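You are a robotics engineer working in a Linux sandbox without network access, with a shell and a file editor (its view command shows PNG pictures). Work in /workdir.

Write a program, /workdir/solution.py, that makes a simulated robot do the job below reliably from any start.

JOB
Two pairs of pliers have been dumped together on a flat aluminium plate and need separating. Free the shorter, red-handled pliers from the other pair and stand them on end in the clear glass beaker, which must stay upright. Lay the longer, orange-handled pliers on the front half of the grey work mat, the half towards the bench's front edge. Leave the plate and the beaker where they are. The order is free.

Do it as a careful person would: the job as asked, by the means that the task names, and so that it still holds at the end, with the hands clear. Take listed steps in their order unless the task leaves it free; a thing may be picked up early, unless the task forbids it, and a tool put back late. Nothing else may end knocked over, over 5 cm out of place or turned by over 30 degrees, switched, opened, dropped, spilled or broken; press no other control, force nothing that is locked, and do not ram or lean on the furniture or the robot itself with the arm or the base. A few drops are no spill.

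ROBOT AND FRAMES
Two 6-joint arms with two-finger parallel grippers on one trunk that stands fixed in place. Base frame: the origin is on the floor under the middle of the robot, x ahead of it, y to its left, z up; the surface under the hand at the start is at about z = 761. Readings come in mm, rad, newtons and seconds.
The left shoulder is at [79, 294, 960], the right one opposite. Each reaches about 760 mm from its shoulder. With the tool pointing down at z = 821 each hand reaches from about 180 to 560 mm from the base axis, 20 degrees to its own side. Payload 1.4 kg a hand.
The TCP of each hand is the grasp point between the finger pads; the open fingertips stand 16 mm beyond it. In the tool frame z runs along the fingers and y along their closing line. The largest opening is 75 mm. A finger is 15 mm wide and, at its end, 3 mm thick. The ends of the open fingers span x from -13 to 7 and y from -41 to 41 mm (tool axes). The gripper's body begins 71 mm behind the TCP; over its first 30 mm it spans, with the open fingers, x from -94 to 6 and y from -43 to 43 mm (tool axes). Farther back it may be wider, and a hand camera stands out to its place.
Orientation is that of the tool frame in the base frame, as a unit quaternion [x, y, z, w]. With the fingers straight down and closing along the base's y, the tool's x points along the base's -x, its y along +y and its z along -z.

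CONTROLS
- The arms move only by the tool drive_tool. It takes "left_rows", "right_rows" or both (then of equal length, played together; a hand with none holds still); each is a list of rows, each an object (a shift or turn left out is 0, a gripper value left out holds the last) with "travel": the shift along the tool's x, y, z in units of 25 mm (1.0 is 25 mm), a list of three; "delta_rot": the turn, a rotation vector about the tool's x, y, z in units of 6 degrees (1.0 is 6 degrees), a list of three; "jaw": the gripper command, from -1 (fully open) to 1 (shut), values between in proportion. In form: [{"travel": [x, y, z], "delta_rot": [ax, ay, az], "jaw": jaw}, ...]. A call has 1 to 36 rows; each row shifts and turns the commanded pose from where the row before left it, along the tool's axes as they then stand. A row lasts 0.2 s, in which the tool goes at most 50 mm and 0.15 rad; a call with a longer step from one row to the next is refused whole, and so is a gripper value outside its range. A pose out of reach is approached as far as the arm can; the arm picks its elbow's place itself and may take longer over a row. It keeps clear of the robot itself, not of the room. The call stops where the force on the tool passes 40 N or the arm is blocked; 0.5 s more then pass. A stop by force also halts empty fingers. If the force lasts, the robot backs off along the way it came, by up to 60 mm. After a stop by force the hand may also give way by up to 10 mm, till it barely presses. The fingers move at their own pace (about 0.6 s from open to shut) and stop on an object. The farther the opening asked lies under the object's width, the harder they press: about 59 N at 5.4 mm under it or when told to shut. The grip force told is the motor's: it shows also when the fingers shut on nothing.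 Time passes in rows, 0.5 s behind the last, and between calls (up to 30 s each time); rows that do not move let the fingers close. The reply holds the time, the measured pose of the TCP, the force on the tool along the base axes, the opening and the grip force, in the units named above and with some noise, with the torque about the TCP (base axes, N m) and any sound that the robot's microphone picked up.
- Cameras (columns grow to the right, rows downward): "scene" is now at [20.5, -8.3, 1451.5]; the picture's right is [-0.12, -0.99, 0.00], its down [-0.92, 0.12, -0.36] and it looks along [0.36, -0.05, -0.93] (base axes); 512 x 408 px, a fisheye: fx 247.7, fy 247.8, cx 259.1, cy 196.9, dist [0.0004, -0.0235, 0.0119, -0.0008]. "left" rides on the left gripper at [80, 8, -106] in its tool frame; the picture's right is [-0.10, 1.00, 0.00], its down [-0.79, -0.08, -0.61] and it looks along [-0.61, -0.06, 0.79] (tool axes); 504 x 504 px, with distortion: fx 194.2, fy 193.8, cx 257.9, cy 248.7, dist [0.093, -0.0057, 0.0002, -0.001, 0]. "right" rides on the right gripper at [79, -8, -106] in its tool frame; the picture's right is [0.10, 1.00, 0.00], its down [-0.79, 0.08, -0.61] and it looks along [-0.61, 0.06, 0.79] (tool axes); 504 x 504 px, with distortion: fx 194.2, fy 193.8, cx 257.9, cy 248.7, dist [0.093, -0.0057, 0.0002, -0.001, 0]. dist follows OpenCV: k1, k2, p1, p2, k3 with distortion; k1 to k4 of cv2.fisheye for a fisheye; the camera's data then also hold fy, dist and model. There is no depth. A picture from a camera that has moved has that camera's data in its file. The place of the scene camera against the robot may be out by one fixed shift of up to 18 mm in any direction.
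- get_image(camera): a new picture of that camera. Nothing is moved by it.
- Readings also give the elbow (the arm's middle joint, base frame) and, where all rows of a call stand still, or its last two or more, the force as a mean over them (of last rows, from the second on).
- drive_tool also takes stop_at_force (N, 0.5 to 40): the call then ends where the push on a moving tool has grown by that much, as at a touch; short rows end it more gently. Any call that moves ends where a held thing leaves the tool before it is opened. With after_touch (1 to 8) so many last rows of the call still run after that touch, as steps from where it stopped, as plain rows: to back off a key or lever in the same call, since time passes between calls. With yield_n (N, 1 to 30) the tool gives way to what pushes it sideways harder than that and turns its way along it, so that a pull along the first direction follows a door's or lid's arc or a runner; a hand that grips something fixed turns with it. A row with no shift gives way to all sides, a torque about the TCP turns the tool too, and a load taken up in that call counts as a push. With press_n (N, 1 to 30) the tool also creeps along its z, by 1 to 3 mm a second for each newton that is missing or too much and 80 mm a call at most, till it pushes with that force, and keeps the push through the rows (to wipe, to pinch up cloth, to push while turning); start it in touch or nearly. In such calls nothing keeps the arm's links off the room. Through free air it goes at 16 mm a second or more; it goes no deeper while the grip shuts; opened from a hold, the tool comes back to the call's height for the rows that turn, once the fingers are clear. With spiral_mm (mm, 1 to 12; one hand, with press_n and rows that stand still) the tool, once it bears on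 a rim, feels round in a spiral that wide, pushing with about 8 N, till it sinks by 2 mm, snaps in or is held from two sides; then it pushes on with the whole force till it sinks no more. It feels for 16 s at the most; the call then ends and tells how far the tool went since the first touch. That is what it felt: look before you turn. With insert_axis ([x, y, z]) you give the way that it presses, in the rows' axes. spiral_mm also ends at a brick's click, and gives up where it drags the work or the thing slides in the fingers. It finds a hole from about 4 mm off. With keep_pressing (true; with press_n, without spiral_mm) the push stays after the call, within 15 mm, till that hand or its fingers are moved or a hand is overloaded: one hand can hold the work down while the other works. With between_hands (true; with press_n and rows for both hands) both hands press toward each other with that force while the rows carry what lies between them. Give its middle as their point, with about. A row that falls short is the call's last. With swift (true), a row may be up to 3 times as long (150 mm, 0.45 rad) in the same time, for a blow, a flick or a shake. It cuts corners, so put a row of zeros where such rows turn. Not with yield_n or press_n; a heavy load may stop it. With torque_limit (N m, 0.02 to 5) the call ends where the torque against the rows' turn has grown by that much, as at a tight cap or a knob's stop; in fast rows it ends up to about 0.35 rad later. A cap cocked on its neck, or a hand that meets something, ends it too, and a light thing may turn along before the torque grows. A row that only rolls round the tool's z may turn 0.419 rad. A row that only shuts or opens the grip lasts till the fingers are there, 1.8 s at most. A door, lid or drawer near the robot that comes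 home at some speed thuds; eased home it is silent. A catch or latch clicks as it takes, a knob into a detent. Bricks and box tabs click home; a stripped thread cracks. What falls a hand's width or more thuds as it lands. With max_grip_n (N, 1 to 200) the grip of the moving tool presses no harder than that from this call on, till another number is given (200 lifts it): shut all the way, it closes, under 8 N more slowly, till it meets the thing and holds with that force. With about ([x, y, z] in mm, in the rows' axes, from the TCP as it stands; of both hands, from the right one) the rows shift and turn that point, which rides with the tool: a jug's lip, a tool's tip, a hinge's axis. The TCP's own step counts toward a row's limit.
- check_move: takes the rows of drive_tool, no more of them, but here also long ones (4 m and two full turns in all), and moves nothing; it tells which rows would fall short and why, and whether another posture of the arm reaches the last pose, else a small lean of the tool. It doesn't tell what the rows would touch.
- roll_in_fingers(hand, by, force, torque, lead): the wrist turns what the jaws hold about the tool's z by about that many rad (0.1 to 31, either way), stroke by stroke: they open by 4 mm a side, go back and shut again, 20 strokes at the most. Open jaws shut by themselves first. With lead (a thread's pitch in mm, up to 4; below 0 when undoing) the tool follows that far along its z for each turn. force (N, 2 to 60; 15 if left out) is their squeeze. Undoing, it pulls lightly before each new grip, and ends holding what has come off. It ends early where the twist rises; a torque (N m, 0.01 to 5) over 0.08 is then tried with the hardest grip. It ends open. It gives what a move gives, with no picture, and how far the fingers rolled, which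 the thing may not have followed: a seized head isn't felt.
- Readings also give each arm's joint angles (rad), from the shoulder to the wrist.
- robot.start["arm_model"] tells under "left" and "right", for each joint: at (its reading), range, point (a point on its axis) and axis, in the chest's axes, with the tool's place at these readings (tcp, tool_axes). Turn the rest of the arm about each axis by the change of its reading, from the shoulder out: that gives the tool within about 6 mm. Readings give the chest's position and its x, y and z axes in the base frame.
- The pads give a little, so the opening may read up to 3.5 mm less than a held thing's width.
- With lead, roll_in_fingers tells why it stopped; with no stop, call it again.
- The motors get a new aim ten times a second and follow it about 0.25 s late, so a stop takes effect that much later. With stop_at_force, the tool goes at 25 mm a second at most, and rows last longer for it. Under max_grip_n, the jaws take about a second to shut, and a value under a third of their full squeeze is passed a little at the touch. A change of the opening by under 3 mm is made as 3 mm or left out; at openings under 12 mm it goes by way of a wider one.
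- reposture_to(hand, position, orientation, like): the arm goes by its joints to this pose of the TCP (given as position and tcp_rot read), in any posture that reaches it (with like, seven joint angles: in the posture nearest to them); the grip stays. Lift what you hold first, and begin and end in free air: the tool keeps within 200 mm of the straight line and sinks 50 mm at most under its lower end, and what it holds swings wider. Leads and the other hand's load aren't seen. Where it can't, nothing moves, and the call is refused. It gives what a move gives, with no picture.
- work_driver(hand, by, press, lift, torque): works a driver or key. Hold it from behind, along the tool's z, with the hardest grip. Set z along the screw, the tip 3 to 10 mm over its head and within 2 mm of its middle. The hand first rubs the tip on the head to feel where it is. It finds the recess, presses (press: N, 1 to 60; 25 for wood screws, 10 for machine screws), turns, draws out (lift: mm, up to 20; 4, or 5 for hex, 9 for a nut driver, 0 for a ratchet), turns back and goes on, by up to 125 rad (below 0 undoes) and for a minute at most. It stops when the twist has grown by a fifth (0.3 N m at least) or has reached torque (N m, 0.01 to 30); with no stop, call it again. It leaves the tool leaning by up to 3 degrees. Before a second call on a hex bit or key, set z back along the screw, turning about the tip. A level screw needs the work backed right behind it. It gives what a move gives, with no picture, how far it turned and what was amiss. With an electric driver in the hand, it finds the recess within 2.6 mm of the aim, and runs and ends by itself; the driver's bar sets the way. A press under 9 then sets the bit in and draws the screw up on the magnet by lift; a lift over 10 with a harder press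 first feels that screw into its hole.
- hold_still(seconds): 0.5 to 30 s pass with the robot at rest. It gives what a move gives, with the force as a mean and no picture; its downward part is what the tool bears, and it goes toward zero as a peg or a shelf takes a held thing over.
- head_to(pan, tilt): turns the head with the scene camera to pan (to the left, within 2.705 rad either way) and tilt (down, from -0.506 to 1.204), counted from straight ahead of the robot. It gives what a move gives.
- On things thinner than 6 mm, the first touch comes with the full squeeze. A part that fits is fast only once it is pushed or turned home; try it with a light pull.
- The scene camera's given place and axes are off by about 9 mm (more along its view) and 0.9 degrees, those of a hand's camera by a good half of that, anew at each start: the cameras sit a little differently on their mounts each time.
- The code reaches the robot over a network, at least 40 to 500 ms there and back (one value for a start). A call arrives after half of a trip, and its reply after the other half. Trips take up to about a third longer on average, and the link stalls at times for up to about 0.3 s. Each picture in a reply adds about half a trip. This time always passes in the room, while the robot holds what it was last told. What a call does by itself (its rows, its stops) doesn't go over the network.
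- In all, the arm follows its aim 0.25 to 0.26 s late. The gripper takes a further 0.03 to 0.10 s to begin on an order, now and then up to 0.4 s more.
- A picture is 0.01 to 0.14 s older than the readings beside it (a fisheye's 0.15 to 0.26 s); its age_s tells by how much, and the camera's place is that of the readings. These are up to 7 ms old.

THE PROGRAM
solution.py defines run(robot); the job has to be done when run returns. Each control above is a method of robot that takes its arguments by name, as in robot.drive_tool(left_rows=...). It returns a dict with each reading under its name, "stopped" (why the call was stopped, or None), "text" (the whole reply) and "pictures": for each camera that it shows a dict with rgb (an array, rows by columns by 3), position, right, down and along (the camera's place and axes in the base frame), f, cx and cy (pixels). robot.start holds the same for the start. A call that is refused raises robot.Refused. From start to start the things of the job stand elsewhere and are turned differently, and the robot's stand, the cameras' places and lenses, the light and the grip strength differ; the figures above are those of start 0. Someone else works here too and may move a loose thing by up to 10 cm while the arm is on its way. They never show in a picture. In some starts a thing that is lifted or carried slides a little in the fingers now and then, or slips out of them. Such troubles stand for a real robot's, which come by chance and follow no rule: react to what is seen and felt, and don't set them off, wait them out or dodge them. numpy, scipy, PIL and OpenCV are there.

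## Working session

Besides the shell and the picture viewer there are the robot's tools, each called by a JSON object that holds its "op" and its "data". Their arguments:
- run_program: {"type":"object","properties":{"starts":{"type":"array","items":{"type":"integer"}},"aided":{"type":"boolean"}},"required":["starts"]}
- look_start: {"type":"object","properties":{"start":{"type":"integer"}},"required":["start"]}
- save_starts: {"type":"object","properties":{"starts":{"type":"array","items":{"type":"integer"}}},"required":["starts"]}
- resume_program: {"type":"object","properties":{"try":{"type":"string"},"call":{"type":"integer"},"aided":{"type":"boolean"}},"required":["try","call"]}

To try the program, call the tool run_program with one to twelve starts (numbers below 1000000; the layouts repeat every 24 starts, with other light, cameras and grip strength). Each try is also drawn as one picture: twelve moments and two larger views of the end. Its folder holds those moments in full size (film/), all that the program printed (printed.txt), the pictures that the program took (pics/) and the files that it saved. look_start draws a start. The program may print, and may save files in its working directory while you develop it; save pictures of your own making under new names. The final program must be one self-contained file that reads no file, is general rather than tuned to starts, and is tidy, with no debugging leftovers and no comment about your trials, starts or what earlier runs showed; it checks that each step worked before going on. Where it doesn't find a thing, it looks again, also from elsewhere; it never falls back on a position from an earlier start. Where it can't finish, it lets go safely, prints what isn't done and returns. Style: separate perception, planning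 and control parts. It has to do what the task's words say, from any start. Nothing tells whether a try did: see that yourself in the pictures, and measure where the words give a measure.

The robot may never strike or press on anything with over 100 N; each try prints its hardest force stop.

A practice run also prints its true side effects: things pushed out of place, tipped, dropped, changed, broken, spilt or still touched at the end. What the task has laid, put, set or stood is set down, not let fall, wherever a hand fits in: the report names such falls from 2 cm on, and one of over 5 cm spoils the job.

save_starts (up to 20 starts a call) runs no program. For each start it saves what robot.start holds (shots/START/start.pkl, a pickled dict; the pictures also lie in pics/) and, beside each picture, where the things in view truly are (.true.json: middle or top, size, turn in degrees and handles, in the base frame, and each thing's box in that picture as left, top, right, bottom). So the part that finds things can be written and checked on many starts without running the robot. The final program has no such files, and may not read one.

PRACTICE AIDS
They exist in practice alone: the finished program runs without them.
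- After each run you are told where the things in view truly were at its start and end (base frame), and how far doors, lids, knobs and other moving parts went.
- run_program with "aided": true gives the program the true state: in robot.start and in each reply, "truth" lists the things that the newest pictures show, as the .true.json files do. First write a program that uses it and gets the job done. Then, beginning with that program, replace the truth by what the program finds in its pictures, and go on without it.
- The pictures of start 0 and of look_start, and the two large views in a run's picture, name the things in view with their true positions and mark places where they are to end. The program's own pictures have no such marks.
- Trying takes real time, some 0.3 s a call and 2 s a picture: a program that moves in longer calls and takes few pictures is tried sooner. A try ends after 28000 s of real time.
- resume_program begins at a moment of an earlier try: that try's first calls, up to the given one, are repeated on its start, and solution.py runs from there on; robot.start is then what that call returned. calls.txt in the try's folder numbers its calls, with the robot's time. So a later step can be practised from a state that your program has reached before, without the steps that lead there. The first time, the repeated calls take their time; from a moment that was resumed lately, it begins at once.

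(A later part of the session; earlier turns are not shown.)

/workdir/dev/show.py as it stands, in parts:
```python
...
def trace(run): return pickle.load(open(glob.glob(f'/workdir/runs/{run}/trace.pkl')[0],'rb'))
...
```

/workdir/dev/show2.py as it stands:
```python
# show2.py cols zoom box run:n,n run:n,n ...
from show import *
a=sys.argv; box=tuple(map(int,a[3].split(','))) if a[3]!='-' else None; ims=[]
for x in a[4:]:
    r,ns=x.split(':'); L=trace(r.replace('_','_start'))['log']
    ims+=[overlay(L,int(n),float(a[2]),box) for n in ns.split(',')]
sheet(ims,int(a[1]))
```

{"op": "run_program", "data": {"starts": [2,4,16,3]}}

```text
start 2: the program ran to its end; ended at 187 s after 102 calls; force stops 0; side effects: none; picture: runs/015_start2/film.png
truly, at the start (base frame, mm): pliers middle [320.0, 135.0, 789.0], turned -91.0 degrees; beaker top [383.0, -226.0, 765.0], turned 64.0 degrees; water pump pliers middle [320.0, 129.0, 777.0], turned -90.0 degrees; grey work mat top [530.0, 265.0, 762.0], turned -90.0 degrees; big fan flashlight middle [523.0, 278.0, 882.0], turned 73.0 degrees; aluminium cooling plate middle [320.0, 130.0, 765.0], turned -90.0 degrees; lab beaker middle [382.0, -228.0, 808.0], turned 64.0 degrees; nail brush middle [460.0, -85.0, 778.0], turned -85.0 degrees; solder spool middle [491.0, -196.0, 782.0], turned -60.0 degrees; cotton swab middle [495.0, 5.0, 764.0], turned -10.0 degrees; big fan flashlight tail cap middle [524.0, 278.0, 772.0], turned 73.0 degrees; cotton swab middle [542.0, -94.0, 763.0], turned 4.0 degrees; cotton swab middle [546.0, -72.0, 763.0], turned -3.0 degrees; led board middle [550.0, 15.0, 764.0], turned -90.0 degrees; fine tweezers arm middle [584.0, -4.0, 765.0], turned to -0.0 degrees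 (shut 0.0, open 2.0); led board middle [590.0, -170.0, 762.0], turned -10.0 degrees
truly, at the end (base frame, mm): pliers middle [389.0, -214.0, 849.0], turned -100.0 degrees; beaker top [383.0, -226.0, 765.0], turned 64.0 degrees; water pump pliers middle [475.0, 212.0, 770.0], turned 94.0 degrees; grey work mat top [530.0, 265.0, 762.0], turned -90.0 degrees; big fan flashlight middle [523.0, 278.0, 882.0], turned 73.0 degrees; lab beaker middle [382.0, -228.0, 808.0], turned 64.0 degrees; alcohol bottle cap middle [475.0, -635.0, 894.0], turned -80.0 degrees; soldering iron cord middle [493.0, -400.0, 767.0]; battery pack middle [520.0, 525.0, 816.0], turned 60.0 degrees; alcohol bottle middle [475.0, -635.0, 830.0], turned -80.0 degrees; battery cell middle [482.0, 606.0, 799.0], turned -90.0 degrees; aluminium cooling plate middle [321.0, 129.0, 765.0], turned -90.0 degrees; big fan flashlight tail cap middle [524.0, 278.0, 772.0], turned 73.0 degrees; cell rack middle [465.0, 640.0, 776.0], turned -90.0 degrees; solder spool middle [491.0, -196.0, 782.0], turned -60.0 degrees; soldering iron middle [594.0, -280.0, 807.0], turned 0.0 degrees
truly, parts that move: fine tweezers arm turns from 0 (shut) to 2 (open) degrees: -0 at the start, -0 to -0 on the way, -0 at the end; solder station heat dial turns from -120 (shut) to 120 (open) degrees: -120 at the start, -120 to -120 on the way, -120 at the end; solder station power switch turns from -12 (shut) to 12 (open) degrees: -12 at the start, -12 to -12 on the way, -12 at the end; big fan flashlight button slides from 0 (shut) to 1 (open) mm: -0 at the start, -0 to -0 on the way, -0 at the end; big fan flashlight cooling fan turns from 0 (shut) to 360 (open) degrees: -0 at the start, -0 to -0 on the way, -0 at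 the end
T 186

start 4: the program ran to its end; ended at 167 s after 108 calls; force stops 0; side effects: none; picture: runs/015_start4/film.png
truly, at the start (base frame, mm): pliers middle [370.0, 35.0, 789.0], turned -91.0 degrees; beaker top [412.0, -258.0, 765.0], turned -101.0 degrees; water pump pliers middle [370.0, 29.0, 777.0], turned -90.0 degrees; grey work mat top [580.0, 165.0, 762.0], turned -90.0 degrees; lab beaker middle [412.0, -256.0, 808.0], turned -101.0 degrees; aluminium cooling plate middle [370.0, 30.0, 765.0], turned -90.0 degrees; nail brush middle [510.0, -185.0, 778.0], turned -85.0 degrees; cotton swab middle [545.0, -95.0, 764.0], turned -10.0 degrees; big fan flashlight button middle [540.0, 188.0, 910.0], slid to -0.0 (shut 0.0, open 1.0); big fan flashlight middle [573.0, 178.0, 882.0], turned 73.0 degrees; solder spool middle [541.0, -296.0, 782.0], turned -60.0 degrees; cotton swab middle [596.0, -172.0, 763.0], turned -3.0 degrees; cotton swab middle [592.0, -194.0, 763.0], turned 4.0 degrees; led board middle [600.0, -85.0, 764.0], turned -90.0 degrees; fine tweezers arm middle [634.0, -104.0, 765.0], turned to -0.0 degrees (shut 0.0, open 2.0); fine tweezers middle [643.0, -99.0, 763.0], turned 28.0 degrees
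truly, at the end (base frame, mm): pliers middle [418.0, -245.0, 850.0], turned -83.0 degrees; beaker top [413.0, -260.0, 765.0], turned -101.0 degrees; water pump pliers middle [528.0, 59.0, 770.0], turned -83.0 degrees; grey work mat top [580.0, 165.0, 762.0], turned -90.0 degrees; lab beaker middle [413.0, -258.0, 808.0], turned -101.0 degrees; battery cell middle [532.0, 506.0, 799.0], turned -90.0 degrees; battery pack middle [570.0, 425.0, 816.0], turned 60.0 degrees; cell rack middle [515.0, 540.0, 776.0], turned -90.0 degrees; battery cell middle [532.0, 574.0, 799.0], turned -20.0 degrees; solder spool middle [541.0, -296.0, 782.0], turned -60.0 degrees; soldering iron cord middle [543.0, -500.0, 767.0]; big fan flashlight middle [573.0, 178.0, 882.0], turned 73.0 degrees; nail brush middle [510.0, -185.0, 778.0], turned -85.0 degrees; soldering iron middle [644.0, -380.0, 807.0], turned 0.0 degrees; alcohol bottle cap middle [525.0, -735.0, 894.0], turned -80.0 degrees
truly, parts that move: big fan flashlight button slides from 0 (shut) to 1 (open) mm: -0 at the start, -0 to -0 on the way, -0 at the end; fine tweezers arm turns from 0 (shut) to 2 (open) degrees: -0 at the start, -0 to -0 on the way, -0 at the end; charger go key slides from 0 (shut) to 2 (open) mm: -0 at the start, -0 to -0 on the way, -0 at the end; big fan flashlight cooling fan turns from 0 (shut) to 360 (open) degrees: -0 at the start, -0 to -0 on the way, -0 at the end; charger lid turns from 0 (shut) to 105 (open) degrees: -0 at the start, -0 to -0 on the way, -0 at the end
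T 166

start 16: the program ran to its end; ended at 138 s after 102 calls; force stops 0; side effects: none; picture: runs/015_start16/film.png
truly, at the start (base frame, mm): pliers middle [420.0, 35.0, 789.0], turned -91.0 degrees; beaker top [444.0, -166.0, 765.0], turned -94.0 degrees; water pump pliers middle [420.0, 29.0, 777.0], turned -90.0 degrees; grey work mat top [630.0, 165.0, 762.0], turned -90.0 degrees; lab beaker middle [444.0, -164.0, 808.0], turned -94.0 degrees; aluminium cooling plate middle [420.0, 30.0, 765.0], turned -90.0 degrees; big fan flashlight button middle [590.0, 188.0, 910.0], slid to -0.0 (shut 0.0, open 1.0); nail brush middle [560.0, -185.0, 778.0], turned -85.0 degrees; big fan flashlight middle [623.0, 178.0, 882.0], turned 73.0 degrees; cotton swab middle [595.0, -95.0, 764.0], turned -10.0 degrees; solder spool middle [591.0, -296.0, 782.0], turned -60.0 degrees; big fan flashlight tail cap middle [624.0, 178.0, 772.0], turned 73.0 degrees; cotton swab middle [642.0, -194.0, 763.0], turned 4.0 degrees; cotton swab middle [646.0, -172.0, 763.0], turned -3.0 degrees; led board middle [650.0, -85.0, 764.0], turned -90.0 degrees; fine tweezers arm middle [684.0, -104.0, 765.0], turned to -0.0 degrees (shut 0.0, open 2.0)
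truly, at the end (base frame, mm): pliers middle [454.0, -159.0, 849.0], turned -123.0 degrees; beaker top [445.0, -167.0, 765.0], turned -95.0 degrees; water pump pliers middle [572.0, 221.0, 770.0], turned -92.0 degrees; grey work mat top [630.0, 165.0, 762.0], turned -90.0 degrees; lab beaker middle [445.0, -166.0, 808.0], turned -95.0 degrees; battery cell middle [582.0, 506.0, 799.0], turned -90.0 degrees; cell rack middle [565.0, 540.0, 776.0], turned -90.0 degrees; battery pack middle [620.0, 425.0, 816.0], turned 60.0 degrees; battery cell middle [582.0, 574.0, 799.0], turned -20.0 degrees; solder spool middle [591.0, -296.0, 782.0], turned -60.0 degrees; soldering iron cord middle [593.0, -500.0, 767.0]; big fan flashlight middle [623.0, 178.0, 882.0], turned 73.0 degrees
truly, parts that move: big fan flashlight button slides from 0 (shut) to 1 (open) mm: -0 at the start, -0 to -0 on the way, -0 at the end; fine tweezers arm turns from 0 (shut) to 2 (open) degrees: -0 at the start, -0 to -0 on the way, -0 at the end; big fan flashlight cooling fan turns from 0 (shut) to 360 (open) degrees: -0 at the start, -0 to -0 on the way, -0 at the end
T 138

start 3: the program ran to its end; ended at 164 s after 113 calls; force stops 0; side effects: none; picture: runs/015_start3/film.png
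truly, at the start (base frame, mm): pliers middle [320.0, 135.0, 789.0], turned -91.0 degrees; water pump pliers middle [320.0, 129.0, 777.0], turned -90.0 degrees; grey work mat top [530.0, 265.0, 762.0], turned -90.0 degrees; big fan flashlight middle [523.0, 278.0, 882.0], turned 73.0 degrees; aluminium cooling plate middle [320.0, 130.0, 765.0], turned -90.0 degrees; lab beaker middle [317.0, -147.0, 808.0], turned 155.0 degrees; big fan flashlight tail cap middle [524.0, 278.0, 772.0], turned 73.0 degrees; nail brush middle [460.0, -85.0, 778.0], turned -85.0 degrees; cotton swab middle [495.0, 5.0, 764.0], turned -10.0 degrees; led board middle [550.0, 15.0, 764.0], turned -90.0 degrees; solder spool middle [491.0, -196.0, 782.0], turned -60.0 degrees; cotton swab middle [542.0, -94.0, 763.0], turned 4.0 degrees; cotton swab middle [546.0, -72.0, 763.0], turned -3.0 degrees; fine tweezers arm middle [584.0, -4.0, 765.0], turned to -0.0 degrees (shut 0.0, open 2.0); solder spool middle [673.0, 159.0, 783.0], turned -113.0 degrees; cotton swab middle [638.0, 45.0, 764.0], turned -151.0 degrees
truly, at the end (base frame, mm): pliers middle [329.0, -143.0, 851.0], turned -109.0 degrees; beaker top [316.0, -149.0, 765.0], turned 155.0 degrees; water pump pliers middle [471.0, 198.0, 770.0], turned 92.0 degrees; grey work mat top [530.0, 265.0, 762.0], turned -90.0 degrees; big fan flashlight middle [523.0, 278.0, 882.0], turned 73.0 degrees; alcohol bottle cap middle [475.0, -635.0, 894.0], turned -80.0 degrees; lab beaker middle [317.0, -150.0, 808.0], turned 155.0 degrees; soldering iron cord middle [493.0, -400.0, 767.0]; battery pack middle [520.0, 525.0, 816.0], turned 60.0 degrees; alcohol bottle middle [475.0, -635.0, 830.0], turned -80.0 degrees; battery cell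 middle [482.0, 606.0, 799.0], turned -90.0 degrees; aluminium cooling plate middle [320.0, 130.0, 765.0], turned -90.0 degrees; cell rack middle [465.0, 640.0, 776.0], turned -90.0 degrees; big fan flashlight tail cap middle [524.0, 278.0, 772.0], turned 73.0 degrees; solder spool middle [491.0, -196.0, 782.0], turned -60.0 degrees; soldering iron middle [594.0, -280.0, 807.0], turned 0.0 degrees
truly, parts that move: fine tweezers arm turns from 0 (shut) to 2 (open) degrees: -0 at the start, -0 to -0 on the way, -0 at the end; solder station heat dial turns from -120 (shut) to 120 (open) degrees: -120 at the start, -120 to -120 on the way, -120 at the end; solder station power switch turns from -12 (shut) to 12 (open) degrees: -12 at the start, -12 to -12 on the way, -12 at the end; big fan flashlight button slides from 0 (shut) to 1 (open) mm: -0 at the start, -0 to -0 on the way, -0 at the end; big fan flashlight cooling fan turns from 0 (shut) to 360 (open) degrees: -0 at the start, -0 to -0 on the way, -0 at the end
T 164
```

```bash
cd /workdir && cat > dev/key.sh <<'EOF'
#!/bin/bash
for d in /workdir/runs/$1*; do echo "== $(basename $d)"; grep -E "PICK|STAND|LAY|touch|shut|>>>>|!!|FAILED|SCENE${2:+|$2}" $d/trace.txt | sed -E 's/ +/ /g; s/fingers [0-9].*//' | cut -c1-190; done
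EOF
chmod +x dev/key.sh; dev/key.sh 015 rim
```

```text
== 015_start16
 7.9 #3 SCENE plate [429.1 22.3] rim [ 453.4 -172.1] stands False {'orange': [432, 63, 775, -90, 0, 69], 'red': [440, 63, 787, -91, 1, 94]}
 7.9 PICK red ['finish'] ('0.89', 'left', 12, 1, 25, -4.5)
 16.7 PICK red ['finish'] ('1.01', 'left', 12, 1, 25, -5.0)
 31.1 shut 53.8 
 34.8 STAND 1.02 -90 dip 25
 45.8 #9 rim 53/52 [ 3.9 -0.2 0.6] [ 0. -0.1 -1.9]
 49.3 #10 rim 52/53 [ 2.7 -1.4 0.8] [ 0. -0.1 -0.6]
 55.0 #11 rim 45/49 [-0. -4. 2.3] [-0. -0.3 1. ]
 65.6 touch True lowest z 766.7 ypr [ -57.4 89.2 -147.5] lag [-2.4 3.9 -5.1]
 79.2 #14 SCENE plate [429.1 22.9] rim [ 453.4 -172.1] stands True {'orange': [434, 63, 775, -91, 0, 94]}
 79.2 PICK orange ['finish'] ('0.60', 'left', 30, 1, 12, 0.0)
 92.0 PICK orange ['finish'] ('0.64', 'left', 30, 1, 12, 0.0)
105.9 touch True tips z 772.2 lag [ 3.9 -3.6 11.7]
107.6 shut 55.2 
111.4 LAY 0.83 (array([573. , 212.5, 775.7]), array([-92., 0., 15.]))
127.7 touch True lowest z 776.0 ypr [-91.8 -0. 15.3] lag [-8.2 7. -2.1]
137.9 #24 SCENE plate [428.9 23.2] rim [ 453.4 -172.1] stands True {'orange': [583, 252, 769, -91, 0, 90]}
== 015_start2
 9.0 #3 SCENE plate [304.2 124.9] rim [ 367.7 -231.3] stands False {'orange': [307, 165, 776, -90, 0, 81], 'red': [315, 166, 787, -92, 0, 94]}
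 9.0 PICK red ['finish'] ('0.98', 'left', 12, 1, 25, -4.5)
 17.6 PICK red ['finish'] ('0.96', 'left', 12, 1, 25, -5.0)
 37.1 shut 53.2 
 41.6 STAND 1.02 -68 dip 25
 54.0 #9 rim 52/56 [-7.7 4.3 0.9] [-0. 3. -1.5]
 57.7 #10 rim 49/52 [2.1 0. 0.6] [-0. 0.6 -0.3]
 64.9 #11 rim 38/49 [-1.9 -3.4 0.9] [-0. 0.3 -1. ]
 80.1 touch True lowest z 764.9 ypr [-80.8 88.9 166.6] lag [ -1. 3.9 -11.6]
 98.2 #14 SCENE plate [303.7 124.6] rim [ 367.7 -231.3] stands True {'orange': [310, 164, 776, -92, 0, 94]}
 98.2 PICK orange ['finish'] ('0.88', 'left', 50, 1, 12, 0.0)
110.5 PICK orange ['finish'] ('0.88', 'left', 50, 1, 12, 0.0)
133.2 touch True tips z 770.9 lag [ 3.6 -0.3 11.8]
135.0 shut 52.2 
139.5 LAY 0.89 (array([452.7, 201.5, 773.1]), array([92., 0., -8.]))
169.7 touch True lowest z 773.8 ypr [92.3 -0. -8.3] lag [-2.3 -0.5 3.9]
186.2 #24 SCENE plate [304. 123.9] rim [ 367.7 -231.3] stands True {'orange': [462, 168, 769, 94, 0, 93]}
== 015_start3
 8.5 #3 SCENE plate [318.5 117.4] rim [ 314.4 -157.6] stands False {'orange': [322, 159, 775, -90, 0, 76], 'red': [330, 159, 787, -92, 0, 94]}
 8.5 PICK red ['finish'] ('0.94', 'left', 12, 1, 25, -5.0)
 16.3 PICK red ['finish'] ('1.01', 'left', 12, 1, 25, -4.5)
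 33.1 shut 53.3 
 37.0 STAND 1.02 -98 dip 26
 49.0 #9 rim 38/42 [-8.4 9.8 6.3] [-0. 2.3 -2.4]
 51.7 #10 rim 49/53 [ 2.9 0.7 -0.7] [0. 0.3 1.2]
 57.0 #11 rim 48/51 [-1.4 -2.4 -0.2] [-0. 0.4 -0.6]
 70.3 touch True lowest z 763.2 ypr [ -67.6 88.8 -149.9] lag [-3.1 2.8 -6. ]
 85.3 #14 SCENE plate [318.9 117.1] rim [ 315.5 -161.2] stands True {'orange': [325, 158, 775, -91, 0, 94]}
 85.3 PICK orange ['finish'] ('0.83', 'left', 50, 1, 12, 0.0)
 97.0 PICK orange ['finish'] ('0.83', 'left', 50, 1, 12, 0.0)
115.9 touch True tips z 768.1 lag [-1.1 0.8 5.2]
117.4 shut 52.3 
121.3 LAY 0.83 (array([464.3, 185.7, 775.7]), array([ 92., 0., -15.]))
148.2 touch True lowest z 775.0 ypr [ 91.8 0. -15.7] lag [-5.7 -2.5 10.8]
164.1 #24 SCENE plate [318.5 117.5] rim [ 314.9 -160.9] stands True {'orange': [473, 147, 769, 92, 0, 94]}
== 015_start4
 9.1 #3 SCENE plate [362. 15.2] rim [ 407.7 -271.3] stands False {'orange': [365, 56, 776, -89, 0, 78], 'red': [373, 56, 788, -91, 0, 94]}
 9.1 PICK red ['finish'] ('0.83', 'left', 4, 1, 30, -5.0)
 18.1 PICK red ['finish'] ('0.94', 'left', 12, 1, 30, -4.5)
 32.6 shut 53.6 
 36.7 STAND 1.01 -60 dip 30
 47.8 #9 rim 32/32 [-8.8 -3.4 21.1] [ 0. -1.2 -3.9]
 51.3 #10 rim 50/56 [ 0.8 -3.8 -3.1] [-0. 1.6 -1.6]
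 57.0 #11 rim 47/50 [ 0.9 -2.3 0.4] [-0. 0. -1.]
 69.9 touch True lowest z 766.2 ypr [-66.4 88.1 173.4] lag [-2.1 5.5 -4.9]
 86.9 #14 SCENE plate [362.2 15.3] rim [ 407.7 -271.3] stands True {'orange': [368, 56, 775, -90, 0, 94]}
 86.9 PICK orange ['finish'] ('0.59', 'left', 50, -1, 0, 0.0)
101.9 PICK orange ['finish'] ('0.59', 'left', 50, -1, 0, 0.0)
122.6 touch True tips z 773.0 lag [ 0.4 1.8 11.2]
124.3 shut 51.8 
128.4 LAY 0.59 (array([517.3, 42.6, 775.7]), array([-83., 0., 15.]))
152.2 touch True lowest z 774.5 ypr [-83.6 0.6 15.9] lag [-8.6 5.7 3. ]
166.4 #24 SCENE plate [362.2 15.3] rim [ 407.7 -271.3] stands True {'orange': [517, 86, 769, -82, 0, 91]}
```

View /workdir/runs/015_start16/film.png

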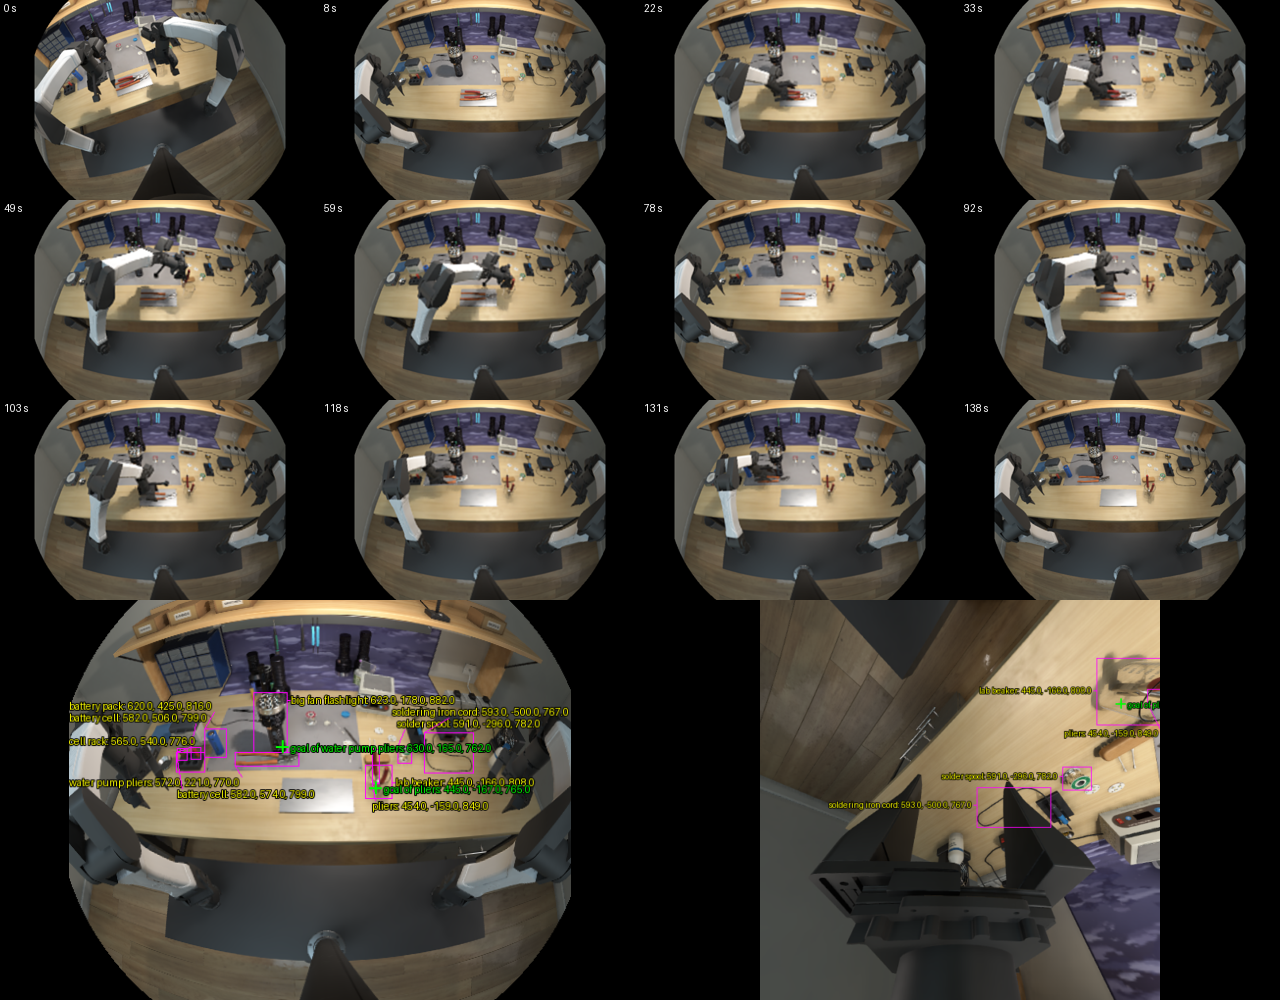

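{"op": "run_program", "data": {"starts": [5,7,11,12,17,22]}}

```text
start 5: the program ran to its end; ended at 159 s after 113 calls; force stops 0; side effects: none; picture: runs/016_start5/film.png
truly, at the start (base frame, mm): pliers middle [370.0, 85.0, 789.0], turned -91.0 degrees; beaker top [338.0, -135.0, 765.0], turned 69.0 degrees; water pump pliers middle [370.0, 79.0, 777.0], turned -90.0 degrees; grey work mat top [580.0, 215.0, 762.0], turned -90.0 degrees; lab beaker middle [337.0, -137.0, 808.0], turned 69.0 degrees; big fan flashlight button middle [540.0, 238.0, 910.0], slid to -0.0 (shut 0.0, open 1.0); aluminium cooling plate middle [370.0, 80.0, 765.0], turned -90.0 degrees; big fan flashlight middle [573.0, 228.0, 882.0], turned 73.0 degrees; nail brush middle [510.0, -135.0, 778.0], turned -85.0 degrees; big fan flashlight tail cap middle [574.0, 228.0, 772.0], turned 73.0 degrees; solder spool middle [541.0, -246.0, 782.0], turned -60.0 degrees; cotton swab middle [545.0, -45.0, 764.0], turned -10.0 degrees; cotton swab middle [592.0, -144.0, 763.0], turned 4.0 degrees; cotton swab middle [596.0, -122.0, 763.0], turned -3.0 degrees; led board middle [600.0, -35.0, 764.0], turned -90.0 degrees; battery pack middle [570.0, 475.0, 816.0], turned 60.0 degrees
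truly, at the end (base frame, mm): pliers middle [350.0, -131.0, 849.0], turned -141.0 degrees; beaker top [338.0, -137.0, 765.0], turned 69.0 degrees; water pump pliers middle [531.0, 152.0, 770.0], turned 97.0 degrees; grey work mat top [580.0, 215.0, 762.0], turned -90.0 degrees; lab beaker middle [338.0, -139.0, 808.0], turned 69.0 degrees; big fan flashlight middle [573.0, 228.0, 882.0], turned 73.0 degrees; battery pack middle [570.0, 475.0, 816.0], turned 60.0 degrees; battery cell middle [532.0, 556.0, 799.0], turned -90.0 degrees; soldering iron cord middle [543.0, -450.0, 767.0]; cell rack middle [515.0, 590.0, 776.0], turned -90.0 degrees; solder spool middle [541.0, -246.0, 782.0], turned -60.0 degrees; alcohol bottle cap middle [525.0, -685.0, 894.0], turned -80.0 degrees; battery cell middle [532.0, 624.0, 799.0], turned -20.0 degrees; aluminium cooling plate middle [370.0, 80.0, 765.0], turned -90.0 degrees; soldering iron middle [644.0, -330.0, 807.0], turned 0.0 degrees; alcohol bottle middle [525.0, -685.0, 830.0], turned -80.0 degrees
truly, parts that move: big fan flashlight button slides from 0 (shut) to 1 (open) mm: -0 at the start, -0 to -0 on the way, -0 at the end; fine tweezers arm turns from 0 (shut) to 2 (open) degrees: -0 at the start, -0 to -0 on the way, -0 at the end; big fan flashlight cooling fan turns from 0 (shut) to 360 (open) degrees: -0 at the start, -0 to -0 on the way, -0 at the end
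T 159

start 7: the program ran to its end; ended at 215 s after 136 calls; force stops 0; side effects: none; picture: runs/016_start7/film.png
truly, at the start (base frame, mm): pliers middle [320.0, 35.0, 789.0], turned -91.0 degrees; beaker top [271.0, -194.0, 765.0], turned -42.0 degrees; water pump pliers middle [320.0, 29.0, 777.0], turned -90.0 degrees; grey work mat top [530.0, 165.0, 762.0], turned -90.0 degrees; lab beaker middle [270.0, -193.0, 808.0], turned -42.0 degrees; big fan flashlight button middle [490.0, 188.0, 910.0], slid to -0.0 (shut 0.0, open 1.0); aluminium cooling plate middle [320.0, 30.0, 765.0], turned -90.0 degrees; big fan flashlight middle [523.0, 178.0, 882.0], turned 73.0 degrees; nail brush middle [460.0, -185.0, 778.0], turned -85.0 degrees; cotton swab middle [495.0, -95.0, 764.0], turned -10.0 degrees; big fan flashlight tail cap middle [524.0, 178.0, 772.0], turned 73.0 degrees; solder spool middle [491.0, -296.0, 782.0], turned -60.0 degrees; cotton swab middle [546.0, -172.0, 763.0], turned -3.0 degrees; cotton swab middle [542.0, -194.0, 763.0], turned 4.0 degrees; led board middle [550.0, -85.0, 764.0], turned -90.0 degrees; fine tweezers arm middle [584.0, -104.0, 765.0], turned to -0.0 degrees (shut 0.0, open 2.0)
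truly, at the end (base frame, mm): pliers middle [285.0, -190.0, 851.0], turned -126.0 degrees; beaker top [271.0, -196.0, 765.0], turned -42.0 degrees; water pump pliers middle [502.0, 48.0, 770.0], turned 108.0 degrees; grey work mat top [530.0, 165.0, 762.0], turned -90.0 degrees; lab beaker middle [270.0, -195.0, 808.0], turned -42.0 degrees; battery cell middle [482.0, 506.0, 799.0], turned -90.0 degrees; battery pack middle [520.0, 425.0, 816.0], turned 60.0 degrees; cell rack middle [465.0, 540.0, 776.0], turned -90.0 degrees; solder spool middle [491.0, -296.0, 782.0], turned -60.0 degrees; battery cell middle [482.0, 574.0, 799.0], turned -20.0 degrees; big fan flashlight middle [523.0, 178.0, 882.0], turned 73.0 degrees; soldering iron cord middle [493.0, -500.0, 767.0]; soldering iron middle [594.0, -380.0, 807.0], turned 0.0 degrees; nail brush middle [460.0, -185.0, 778.0], turned -85.0 degrees; charger lid middle [588.0, 580.0, 871.0], turned to -0.0 degrees (shut 0.0, open 105.0); alcohol bottle cap middle [475.0, -735.0, 894.0], turned -80.0 degrees
truly, parts that move: big fan flashlight button slides from 0 (shut) to 1 (open) mm: -0 at the start, -0 to -0 on the way, -0 at the end; fine tweezers arm turns from 0 (shut) to 2 (open) degrees: -0 at the start, -0 to -0 on the way, -0 at the end; solder station heat dial turns from -120 (shut) to 120 (open) degrees: -120 at the start, -120 to -120 on the way, -120 at the end; charger lid turns from 0 (shut) to 105 (open) degrees: -0 at the start, -0 to -0 on the way, -0 at the end
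121 Setback: the orange pliers have slipped out of the fingers.
T 214

start 11: the program ran to its end; ended at 295 s after 177 calls; force stops 0; side effects: none; picture: runs/016_start11/film.png
truly, at the start (base frame, mm): pliers middle [420.0, 135.0, 789.0], turned -91.0 degrees; beaker top [446.0, -98.0, 765.0], turned -114.0 degrees; water pump pliers middle [420.0, 129.0, 777.0], turned -90.0 degrees; grey work mat top [630.0, 265.0, 762.0], turned -90.0 degrees; aluminium cooling plate middle [420.0, 130.0, 765.0], turned -90.0 degrees; lab beaker middle [447.0, -96.0, 808.0], turned -114.0 degrees; big fan flashlight middle [623.0, 278.0, 882.0], turned 73.0 degrees; big fan flashlight tail cap middle [624.0, 278.0, 772.0], turned 73.0 degrees; cotton swab middle [595.0, 5.0, 764.0], turned -10.0 degrees; nail brush middle [560.0, -85.0, 778.0], turned -85.0 degrees; led board middle [650.0, 15.0, 764.0], turned -90.0 degrees; solder spool middle [591.0, -196.0, 782.0], turned -60.0 degrees; fine tweezers arm middle [684.0, -4.0, 765.0], turned to -0.0 degrees (shut 0.0, open 2.0)
truly, at the end (base frame, mm): pliers middle [386.0, 136.0, 785.0], turned -70.0 degrees; beaker top [446.0, -98.0, 765.0], turned -114.0 degrees; water pump pliers middle [418.0, 132.0, 777.0], turned -94.0 degrees; grey work mat top [630.0, 265.0, 762.0], turned -90.0 degrees; big fan flashlight button middle [590.0, 288.0, 910.0], slid to -0.0 (shut 0.0, open 1.0); big fan flashlight middle [623.0, 278.0, 882.0], turned 73.0 degrees; alcohol bottle cap middle [575.0, -635.0, 894.0], turned -80.0 degrees; aluminium cooling plate middle [420.0, 130.0, 765.0], turned -90.0 degrees; soldering iron cord middle [593.0, -400.0, 767.0]; lab beaker middle [447.0,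 -96.0, 808.0], turned -114.0 degrees; battery pack middle [620.0, 525.0, 816.0], turned 60.0 degrees; alcohol bottle middle [575.0, -635.0, 830.0], turned -80.0 degrees; battery cell middle [582.0, 606.0, 799.0], turned -90.0 degrees
truly, parts that move: fine tweezers arm turns from 0 (shut) to 2 (open) degrees: -0 at the start, -0 to -0 on the way, -0 at the end; big fan flashlight button slides from 0 (shut) to 1 (open) mm: -0 at the start, -0 to -0 on the way, -0 at the end; big fan flashlight cooling fan turns from 0 (shut) to 360 (open) degrees: -0 at the start, -0 to -0 on the way, -0 at the end
33 Setback: the red pliers have slipped out of the fingers.
74 Setback: the fingers did not shut on the red pliers alone.
104 Setback: the red pliers are not where they were.
131 Setback: the red pliers are not where they were.
157 Setback: the red pliers are not where they were.
183 Setback: the red pliers are not where they were.
209 Setback: the red pliers are not where they were.
234 Setback: the red pliers are not where they were.
260 Setback: the red pliers are not where they were.
286 Setback: the red pliers are not where they were.
295 Not done: the red pliers do not stand in the beaker.
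295 Not done: the orange pliers do not lie on the mat's front half.
T 295

start 12: the program ran to its end; ended at 183 s after 104 calls; force stops 0; side effects: none; picture: runs/016_start12/film.png
truly, at the start (base frame, mm): pliers middle [420.0, 85.0, 789.0], turned -91.0 degrees; beaker top [326.0, -238.0, 765.0], turned 119.0 degrees; water pump pliers middle [420.0, 79.0, 777.0], turned -90.0 degrees; grey work mat top [630.0, 215.0, 762.0], turned -90.0 degrees; lab beaker middle [327.0, -240.0, 808.0], turned 119.0 degrees; aluminium cooling plate middle [420.0, 80.0, 765.0], turned -90.0 degrees; big fan flashlight button middle [590.0, 238.0, 910.0], slid to -0.0 (shut 0.0, open 1.0); nail brush middle [560.0, -135.0, 778.0], turned -85.0 degrees; big fan flashlight middle [623.0, 228.0, 882.0], turned 73.0 degrees; cotton swab middle [595.0, -45.0, 764.0], turned -10.0 degrees; solder spool middle [591.0, -246.0, 782.0], turned -60.0 degrees; big fan flashlight tail cap middle [624.0, 228.0, 772.0], turned 73.0 degrees; cotton swab middle [642.0, -144.0, 763.0], turned 4.0 degrees; cotton swab middle [646.0, -122.0, 763.0], turned -3.0 degrees; led board middle [650.0, -35.0, 764.0], turned -90.0 degrees; fine tweezers arm middle [684.0, -54.0, 765.0], turned to -0.0 degrees (shut 0.0, open 2.0)
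truly, at the end (base frame, mm): pliers middle [340.0, -233.0, 851.0], turned -94.0 degrees; water pump pliers middle [567.0, 290.0, 770.0], turned -92.0 degrees; grey work mat top [630.0, 215.0, 762.0], turned -90.0 degrees; lab beaker middle [328.0, -243.0, 808.0], turned 119.0 degrees; big fan flashlight middle [623.0, 228.0, 882.0], turned 73.0 degrees; battery cell middle [582.0, 556.0, 799.0], turned -90.0 degrees; battery pack middle [620.0, 475.0, 816.0], turned 60.0 degrees; soldering iron cord middle [593.0, -450.0, 767.0]; cell rack middle [565.0, 590.0, 776.0], turned -90.0 degrees; alcohol bottle cap middle [575.0, -685.0, 894.0], turned -80.0 degrees; solder spool middle [591.0, -246.0, 782.0], turned -60.0 degrees
truly, parts that move: big fan flashlight button slides from 0 (shut) to 1 (open) mm: -0 at the start, -0 to -0 on the way, -0 at the end; fine tweezers arm turns from 0 (shut) to 2 (open) degrees: -0 at the start, -0 to -0 on the way, -0 at the end; big fan flashlight cooling fan turns from 0 (shut) to 360 (open) degrees: -0 at the start, -0 to -0 on the way, -0 at the end
T 182

start 17: the program ran to its end; ended at 311 s after 162 calls; force stops 0; side effects: none; picture: runs/016_start17/film.png
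truly, at the start (base frame, mm): pliers middle [370.0, 135.0, 789.0], turned -91.0 degrees; beaker top [349.0, -267.0, 765.0], turned -26.0 degrees; water pump pliers middle [370.0, 129.0, 777.0], turned -90.0 degrees; grey work mat top [580.0, 265.0, 762.0], turned -90.0 degrees; aluminium cooling plate middle [370.0, 130.0, 765.0], turned -90.0 degrees; lab beaker middle [347.0, -266.0, 808.0], turned -26.0 degrees; big fan flashlight button middle [540.0, 288.0, 910.0], slid to -0.0 (shut 0.0, open 1.0); big fan flashlight middle [573.0, 278.0, 882.0], turned 73.0 degrees; nail brush middle [510.0, -85.0, 778.0], turned -85.0 degrees; solder spool middle [541.0, -196.0, 782.0], turned -60.0 degrees; cotton swab middle [545.0, 5.0, 764.0], turned -10.0 degrees; big fan flashlight tail cap middle [574.0, 278.0, 772.0], turned 73.0 degrees; cotton swab middle [592.0, -94.0, 763.0], turned 4.0 degrees; cotton swab middle [596.0, -72.0, 763.0], turned -3.0 degrees; led board middle [600.0, 15.0, 764.0], turned -90.0 degrees
truly, at the end (base frame, mm): pliers middle [355.0, -253.0, 850.0], turned -71.0 degrees; water pump pliers middle [531.0, 197.0, 770.0], turned 94.0 degrees; grey work mat top [580.0, 265.0, 762.0], turned -90.0 degrees; lab beaker middle [348.0, -268.0, 808.0], turned -27.0 degrees; big fan flashlight middle [573.0, 278.0, 882.0], turned 73.0 degrees; alcohol bottle cap middle [525.0, -635.0, 894.0], turned -80.0 degrees; soldering iron cord middle [543.0, -400.0, 767.0]; battery pack middle [570.0, 525.0, 816.0], turned 60.0 degrees; battery cell middle [532.0, 606.0, 799.0], turned -90.0 degrees; aluminium cooling plate middle [370.0, 130.0, 765.0], turned -90.0 degrees; alcohol bottle middle [525.0, -635.0, 830.0], turned -80.0 degrees;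 cell rack middle [515.0, 640.0, 776.0], turned -90.0 degrees; solder spool middle [541.0, -196.0, 782.0], turned -60.0 degrees; big fan flashlight tail cap middle [574.0, 278.0, 772.0], turned 73.0 degrees; battery cell middle [532.0, 674.0, 799.0], turned -20.0 degrees; soldering iron middle [644.0, -280.0, 807.0], turned 0.0 degrees
truly, parts that move: big fan flashlight button slides from 0 (shut) to 1 (open) mm: -0 at the start, -0 to -0 on the way, -0 at the end; fine tweezers arm turns from 0 (shut) to 2 (open) degrees: -0 at the start, -0 to -0 on the way, -0 at the end; big fan flashlight cooling fan turns from 0 (shut) to 360 (open) degrees: -0 at the start, -0 to -0 on the way, -0 at the end; solder station heat dial turns from -120 (shut) to 120 (open) degrees: -120 at the start, -120 to -120 on the way, -120 at the end
45 Setback: the beaker is not where it was.
71 Setback: the beaker is not where it was.
97 Setback: the beaker is not where it was.
123 Setback: the beaker is not where it was.
148 Setback: the beaker is not where it was.
175 Setback: the beaker is not where it was.
T 311

start 22: the program ran to its end; ended at 145 s after 112 calls; force stops 0; side effects: none; picture: runs/016_start22/film.png
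truly, at the start (base frame, mm): pliers middle [420.0, 35.0, 789.0], turned -91.0 degrees; beaker top [333.0, -209.0, 765.0], turned 9.0 degrees; water pump pliers middle [420.0, 29.0, 777.0], turned -90.0 degrees; grey work mat top [630.0, 165.0, 762.0], turned -90.0 degrees; lab beaker middle [331.0, -209.0, 808.0], turned 9.0 degrees; aluminium cooling plate middle [420.0, 30.0, 765.0], turned -90.0 degrees; big fan flashlight button middle [590.0, 188.0, 910.0], slid to -0.0 (shut 0.0, open 1.0); nail brush middle [560.0, -185.0, 778.0], turned -85.0 degrees; big fan flashlight middle [623.0, 178.0, 882.0], turned 73.0 degrees; cotton swab middle [595.0, -95.0, 764.0], turned -10.0 degrees; big fan flashlight tail cap middle [624.0, 178.0, 772.0], turned 73.0 degrees; solder spool middle [591.0, -296.0, 782.0], turned -60.0 degrees; cotton swab middle [646.0, -172.0, 763.0], turned -3.0 degrees; led board middle [650.0, -85.0, 764.0], turned -90.0 degrees; fine tweezers arm middle [684.0, -104.0, 765.0], turned to -0.0 degrees (shut 0.0, open 2.0)
truly, at the end (base frame, mm): pliers middle [348.0, -208.0, 851.0], turned -111.0 degrees; beaker top [333.0, -209.0, 765.0], turned 9.0 degrees; water pump pliers middle [564.0, 210.0, 770.0], turned -92.0 degrees; grey work mat top [630.0, 165.0, 762.0], turned -90.0 degrees; lab beaker middle [331.0, -209.0, 808.0], turned 9.0 degrees; battery cell middle [582.0, 506.0, 799.0], turned -90.0 degrees; cell rack middle [565.0, 540.0, 776.0], turned -90.0 degrees; battery pack middle [620.0, 425.0, 816.0], turned 60.0 degrees; battery cell middle [582.0, 574.0, 799.0], turned -20.0 degrees; solder spool middle [591.0, -296.0, 782.0], turned -60.0 degrees; soldering iron cord middle [593.0, -500.0, 767.0]; big fan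 flashlight middle [623.0, 178.0, 882.0], turned 73.0 degrees
truly, parts that move: big fan flashlight button slides from 0 (shut) to 1 (open) mm: -0 at the start, -0 to -0 on the way, -0 at the end; fine tweezers arm turns from 0 (shut) to 2 (open) degrees: -0 at the start, -0 to -0 on the way, -0 at the end; big fan flashlight cooling fan turns from 0 (shut) to 360 (open) degrees: -0 at the start, -0 to -0 on the way, -0 at the end; charger go key slides from 0 (shut) to 2 (open) mm: -0 at the start, -0 to -0 on the way, -0 at the end
T 145
```

```bash
cd /workdir; head -75 runs/016_start11/trace.txt | tail -58 | grep -v "move to\|sweep" | sed -E 's/ +/ /g' | cut -c1-170; grep -E "STAND|rim|touch|held" runs/016_start17/trace.txt | grep -v SCENE | sed -E 's/ +/ /g' | cut -c1-130 | head -32
```

```text
 28.9 shut 52.6 fingers 4 [-10.3 -1.3 1.1]
 32.8 !! drive_tool stopped in row 4 (left hand): the held thing left the tool; the commanded pose is now the measured one | []
 32.8 >>>> Setback: the red pliers have slipped out of the fingers.
 38.0 #8 SCENE plate [417.9 116.1] rim [ 442.3 -110.7] stands False {'orange': [425, 156, 775, -90, 0, 80], 'red': [405, 161, 787, -90, 0, 90]}
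 38.0 PICK red ['finish'] ('0.46', 'left', -6, 1, 25, -6.5)
 46.4 #9 tie d [ 1.7 1.9 -0.4] offset [ -2.6 -11.4 -0.9] twist [-1. -1.2 1.5]
 46.4 #9 near 93/94 [406.8 163.2 776.9] [-91.6 -5.8 -0.8] splay 0.6
 46.4 PICK red ['finish'] None
 46.4 PICK red ['put_aside', False] None
 46.4 PICK red ['put_aside', True] ('0.50', 'left', -7, 1, -16, -12.4)
 50.7 #10 tie d [-1. -1.4 2.5] offset [ -3.7 -12.8 1.6] twist [ 1.4 -1.4 1.4]
 50.7 #10 near 81/94 [406.9 166.7 776.3] [-91.3 -1.1 0. ] splay 0.7
 50.7 PICK red ['finish'] None
 50.7 PICK red ['put_aside', False] None
 50.7 PICK red ['put_aside', True] ('0.30', 'left', 13, 1, 24, 29.7)
 54.0 #11 tie d [-0.1 -2.3 -1.9] offset [ -3.8 -15.1 -0.3] twist [-0.8 -1.7 1.8]
 54.0 #11 near 73/74 [405.9 163.5 775.1] [-91.9 -0.3 -0.1] splay 0.9
 58.0 #12 tie d [-0.5 0. -0.3] offset [ -4.3 -15.1 -0.6] twist [-0.7 -1.5 1.9]
 58.0 #12 near 63/69 [405.6 163.4 776. ] [-92.1 -0.7 -0.1] splay 0.8
 59.3 #13 tie d [0. 1.3 0.2] offset [ -4.3 -13.8 -0.4] twist [-0.6 -1.5 1.7]
 59.3 #13 near 63/67 [405.9 163.1 775.5] [-93.2 -0.6 -0.2] splay 1.2
 61.5 #14 tie d [0.3 1.3 0.3] offset [ -4. -12.5 -0.2] twist [ 0. -1.6 1.8]
 61.5 #14 near 62/68 [405.2 163.4 776.2] [-92.7 -1. -0.2] splay 0.9
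 66.7 touch True tips z 769.0 lag [ 2.4 0.1 11.4]
 72.7 shut 26.6 fingers 5 [-10.4 -1.3 1.1]
 74.3 >>>> Setback: the fingers did not shut on the red pliers alone.
 84.5 #15 SCENE plate [417.7 116.8] rim [ 442.3 -110.3] stands False {'orange': [422, 160, 776, -95, 0, 82], 'red': [392, 163, 788, -79, 12, 90]}
 84.5 PICK red ['put_aside', True] ('0.50', 'left', 20, 1, -11, 39.1)
 94.5 #16 tie d [-0.9 2.9 2.2] offset [ -4.7 -12.2 1.8] twist [ 0.7 -1.3 1.4]
 94.5 #16 near 94/94 [395. 163.1 778.8] [-82.6 -9.3 2.1] splay 11.5
 94.5 PICK red ['put_aside', True] ('0.62', 'left', 18, 1, -8, 39.1)
 99.5 #17 tie d [ 0.3 -1.1 -0. ] offset [ -4.4 -13.3 1.8] twist [ 0.4 -1.8 1.7]
 99.5 #17 near 61/83 [394.7 161.6 775.6] [-82. -0.4 0.4] splay 11.4
104.2 #18 tie d [ 1. -1.2 0.6] offset [ -3.4 -14.4 2.4] twist [ 0.9 -1.7 1.6]
104.2 #18 near FAILED 45/79 [394.3 159.7 775.7] [-82.1 -0.2 0.6] splay 11.2
104.2 >>>> Setback: the red pliers are not where they were.
113.6 #19 SCENE plate [417.8 116.6] rim [ 442.2 -110.3] stands False {'orange': [422, 159, 776, -95, 0, 82], 'red': [392, 162, 788, -79, 12, 90]}
 33.8 #8 held 51/65 change [-0.5 -0.2 0.2] [-1.4 1. -0.2] grip at [ 7.3 0.3 12.7] splay -0.1
 33.8 STAND 1.02 -90 dip 26
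 45.3 #9 held 55/64 change [-0.4 -0.2 0.2] [ 0.9 0.8 -0.1] grip at [ 7.6 0.3 12.7] splay -0.0
 45.3 #9 rim FAILED 20/20 [ -8.2 18.3 -13.4] [0. 1.5 0.3]
 56.5 STAND 1.02 -90 dip 27
 70.8 #11 held 56/63 change [-0.2 0.1 -0. ] [0.3 0.5 0. ] grip at [ 7.7 0.2 12.7] splay -0.0
 70.8 #11 rim FAILED 20/19 [ -2.4 21.1 -10.9] [0. 1.8 0.5]
 82.3 STAND 1.02 -90 dip 27
 97.0 #13 held 59/63 change [-0.2 0.1 -0.1] [ 0.2 0.3 -0.1] grip at [ 7.8 0.1 12.9] splay -0.0
 97.0 #13 rim FAILED 23/23 [ -2. 20.2 -11. ] [0. 2.5 1.1]
108.8 STAND 1.01 -90 dip 27
122.8 #15 held 57/63 change [-0.2 -0. -0.1] [ 0.4 0.3 -0.2] grip at [ 8. 0.1 13.1] splay -0.1
122.8 #15 rim FAILED 21/21 [ -2.5 19.5 -11.5] [0. 2.1 0.8]
134.5 STAND 1.01 -90 dip 28
148.5 #17 held 57/63 change [ 0.1 -0. -0.3] [ 0.4 -0. -0.1] grip at [ 7.9 0. 13.3] splay -0.1
148.5 #17 rim FAILED 23/22 [ -1.7 18.9 -12. ] [0. 2.5 1. ]
160.2 STAND 1.01 -90 dip 28
174.7 #19 held 55/63 change [-0.1 0.1 -0.2] [ 0.2 0.2 -0.1] grip at [ 7.9 -0.1 13.5] splay -0.2
174.7 #19 rim FAILED 23/22 [ -2.6 20.4 -10.3] [0. 2.1 0.7]
186.4 STAND 1.01 -90 dip 28
199.9 #21 held 56/63 change [-0.1 0. -0.1] [ 0.3 0.1 -0.3] grip at [ 8. -0.2 13.7] splay -0.3
199.9 #21 rim 25/25 [ -1.8 19.7 -10.9] [0. 2.6 1. ]
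203.4 #22 held 57/63 change [-0. 0. -0.1] [-0. 0.1 -0.1] grip at [ 8. -0.2 13.8] splay -0.3
203.4 #22 rim 51/54 [3.2 2.6 3.2] [0. 1. 0.4]
208.7 #23 held 53/63 change [-0.1 -0. -0.2] [ 0.1 0.3 -0. ] grip at [ 8. -0.2 14. ] splay -0.2
208.7 #23 rim 47/50 [-0.3 -2.4 0.6] [-0. -0. 0.2]
210.1 #24 held 52/63 change [-0.1 0.1 -0.1] [-0.1 0.2 -0.2] grip at [ 8. -0.3 14.1] splay -0.2
221.7 touch True lowest z 763.1 ypr [ -48.8 87.9 -138.6] lag [ 0.1 3.9 -5.7]
221.7 #25 held 54/63 change [-0. -0.1 -0.1] [-0.2 0. -0.2] grip at [ 8.1 -0.3 14.3] splay -0.2
260.3 touch True tips z 771.5 lag [ 3.8 -3.2 11. ]
265.6 #31 held 45/55 change [-0.5 -0.3 -0. ] [ 0.2 -0.1 0. ] grip at [31.2 0.2 13.3] splay 0.1
276.4 #32 held 41/55 change [-0.3 0.5 0. ] [-0. -0.2 0. ] grip at [31.6 -0.3 13.1] splay 0.2
```

```bash
cd /workdir/dev && python show2.py 3 0.8 - 016_17:9,22 016_11:9,12,16,18
```

```text
(no output)
```

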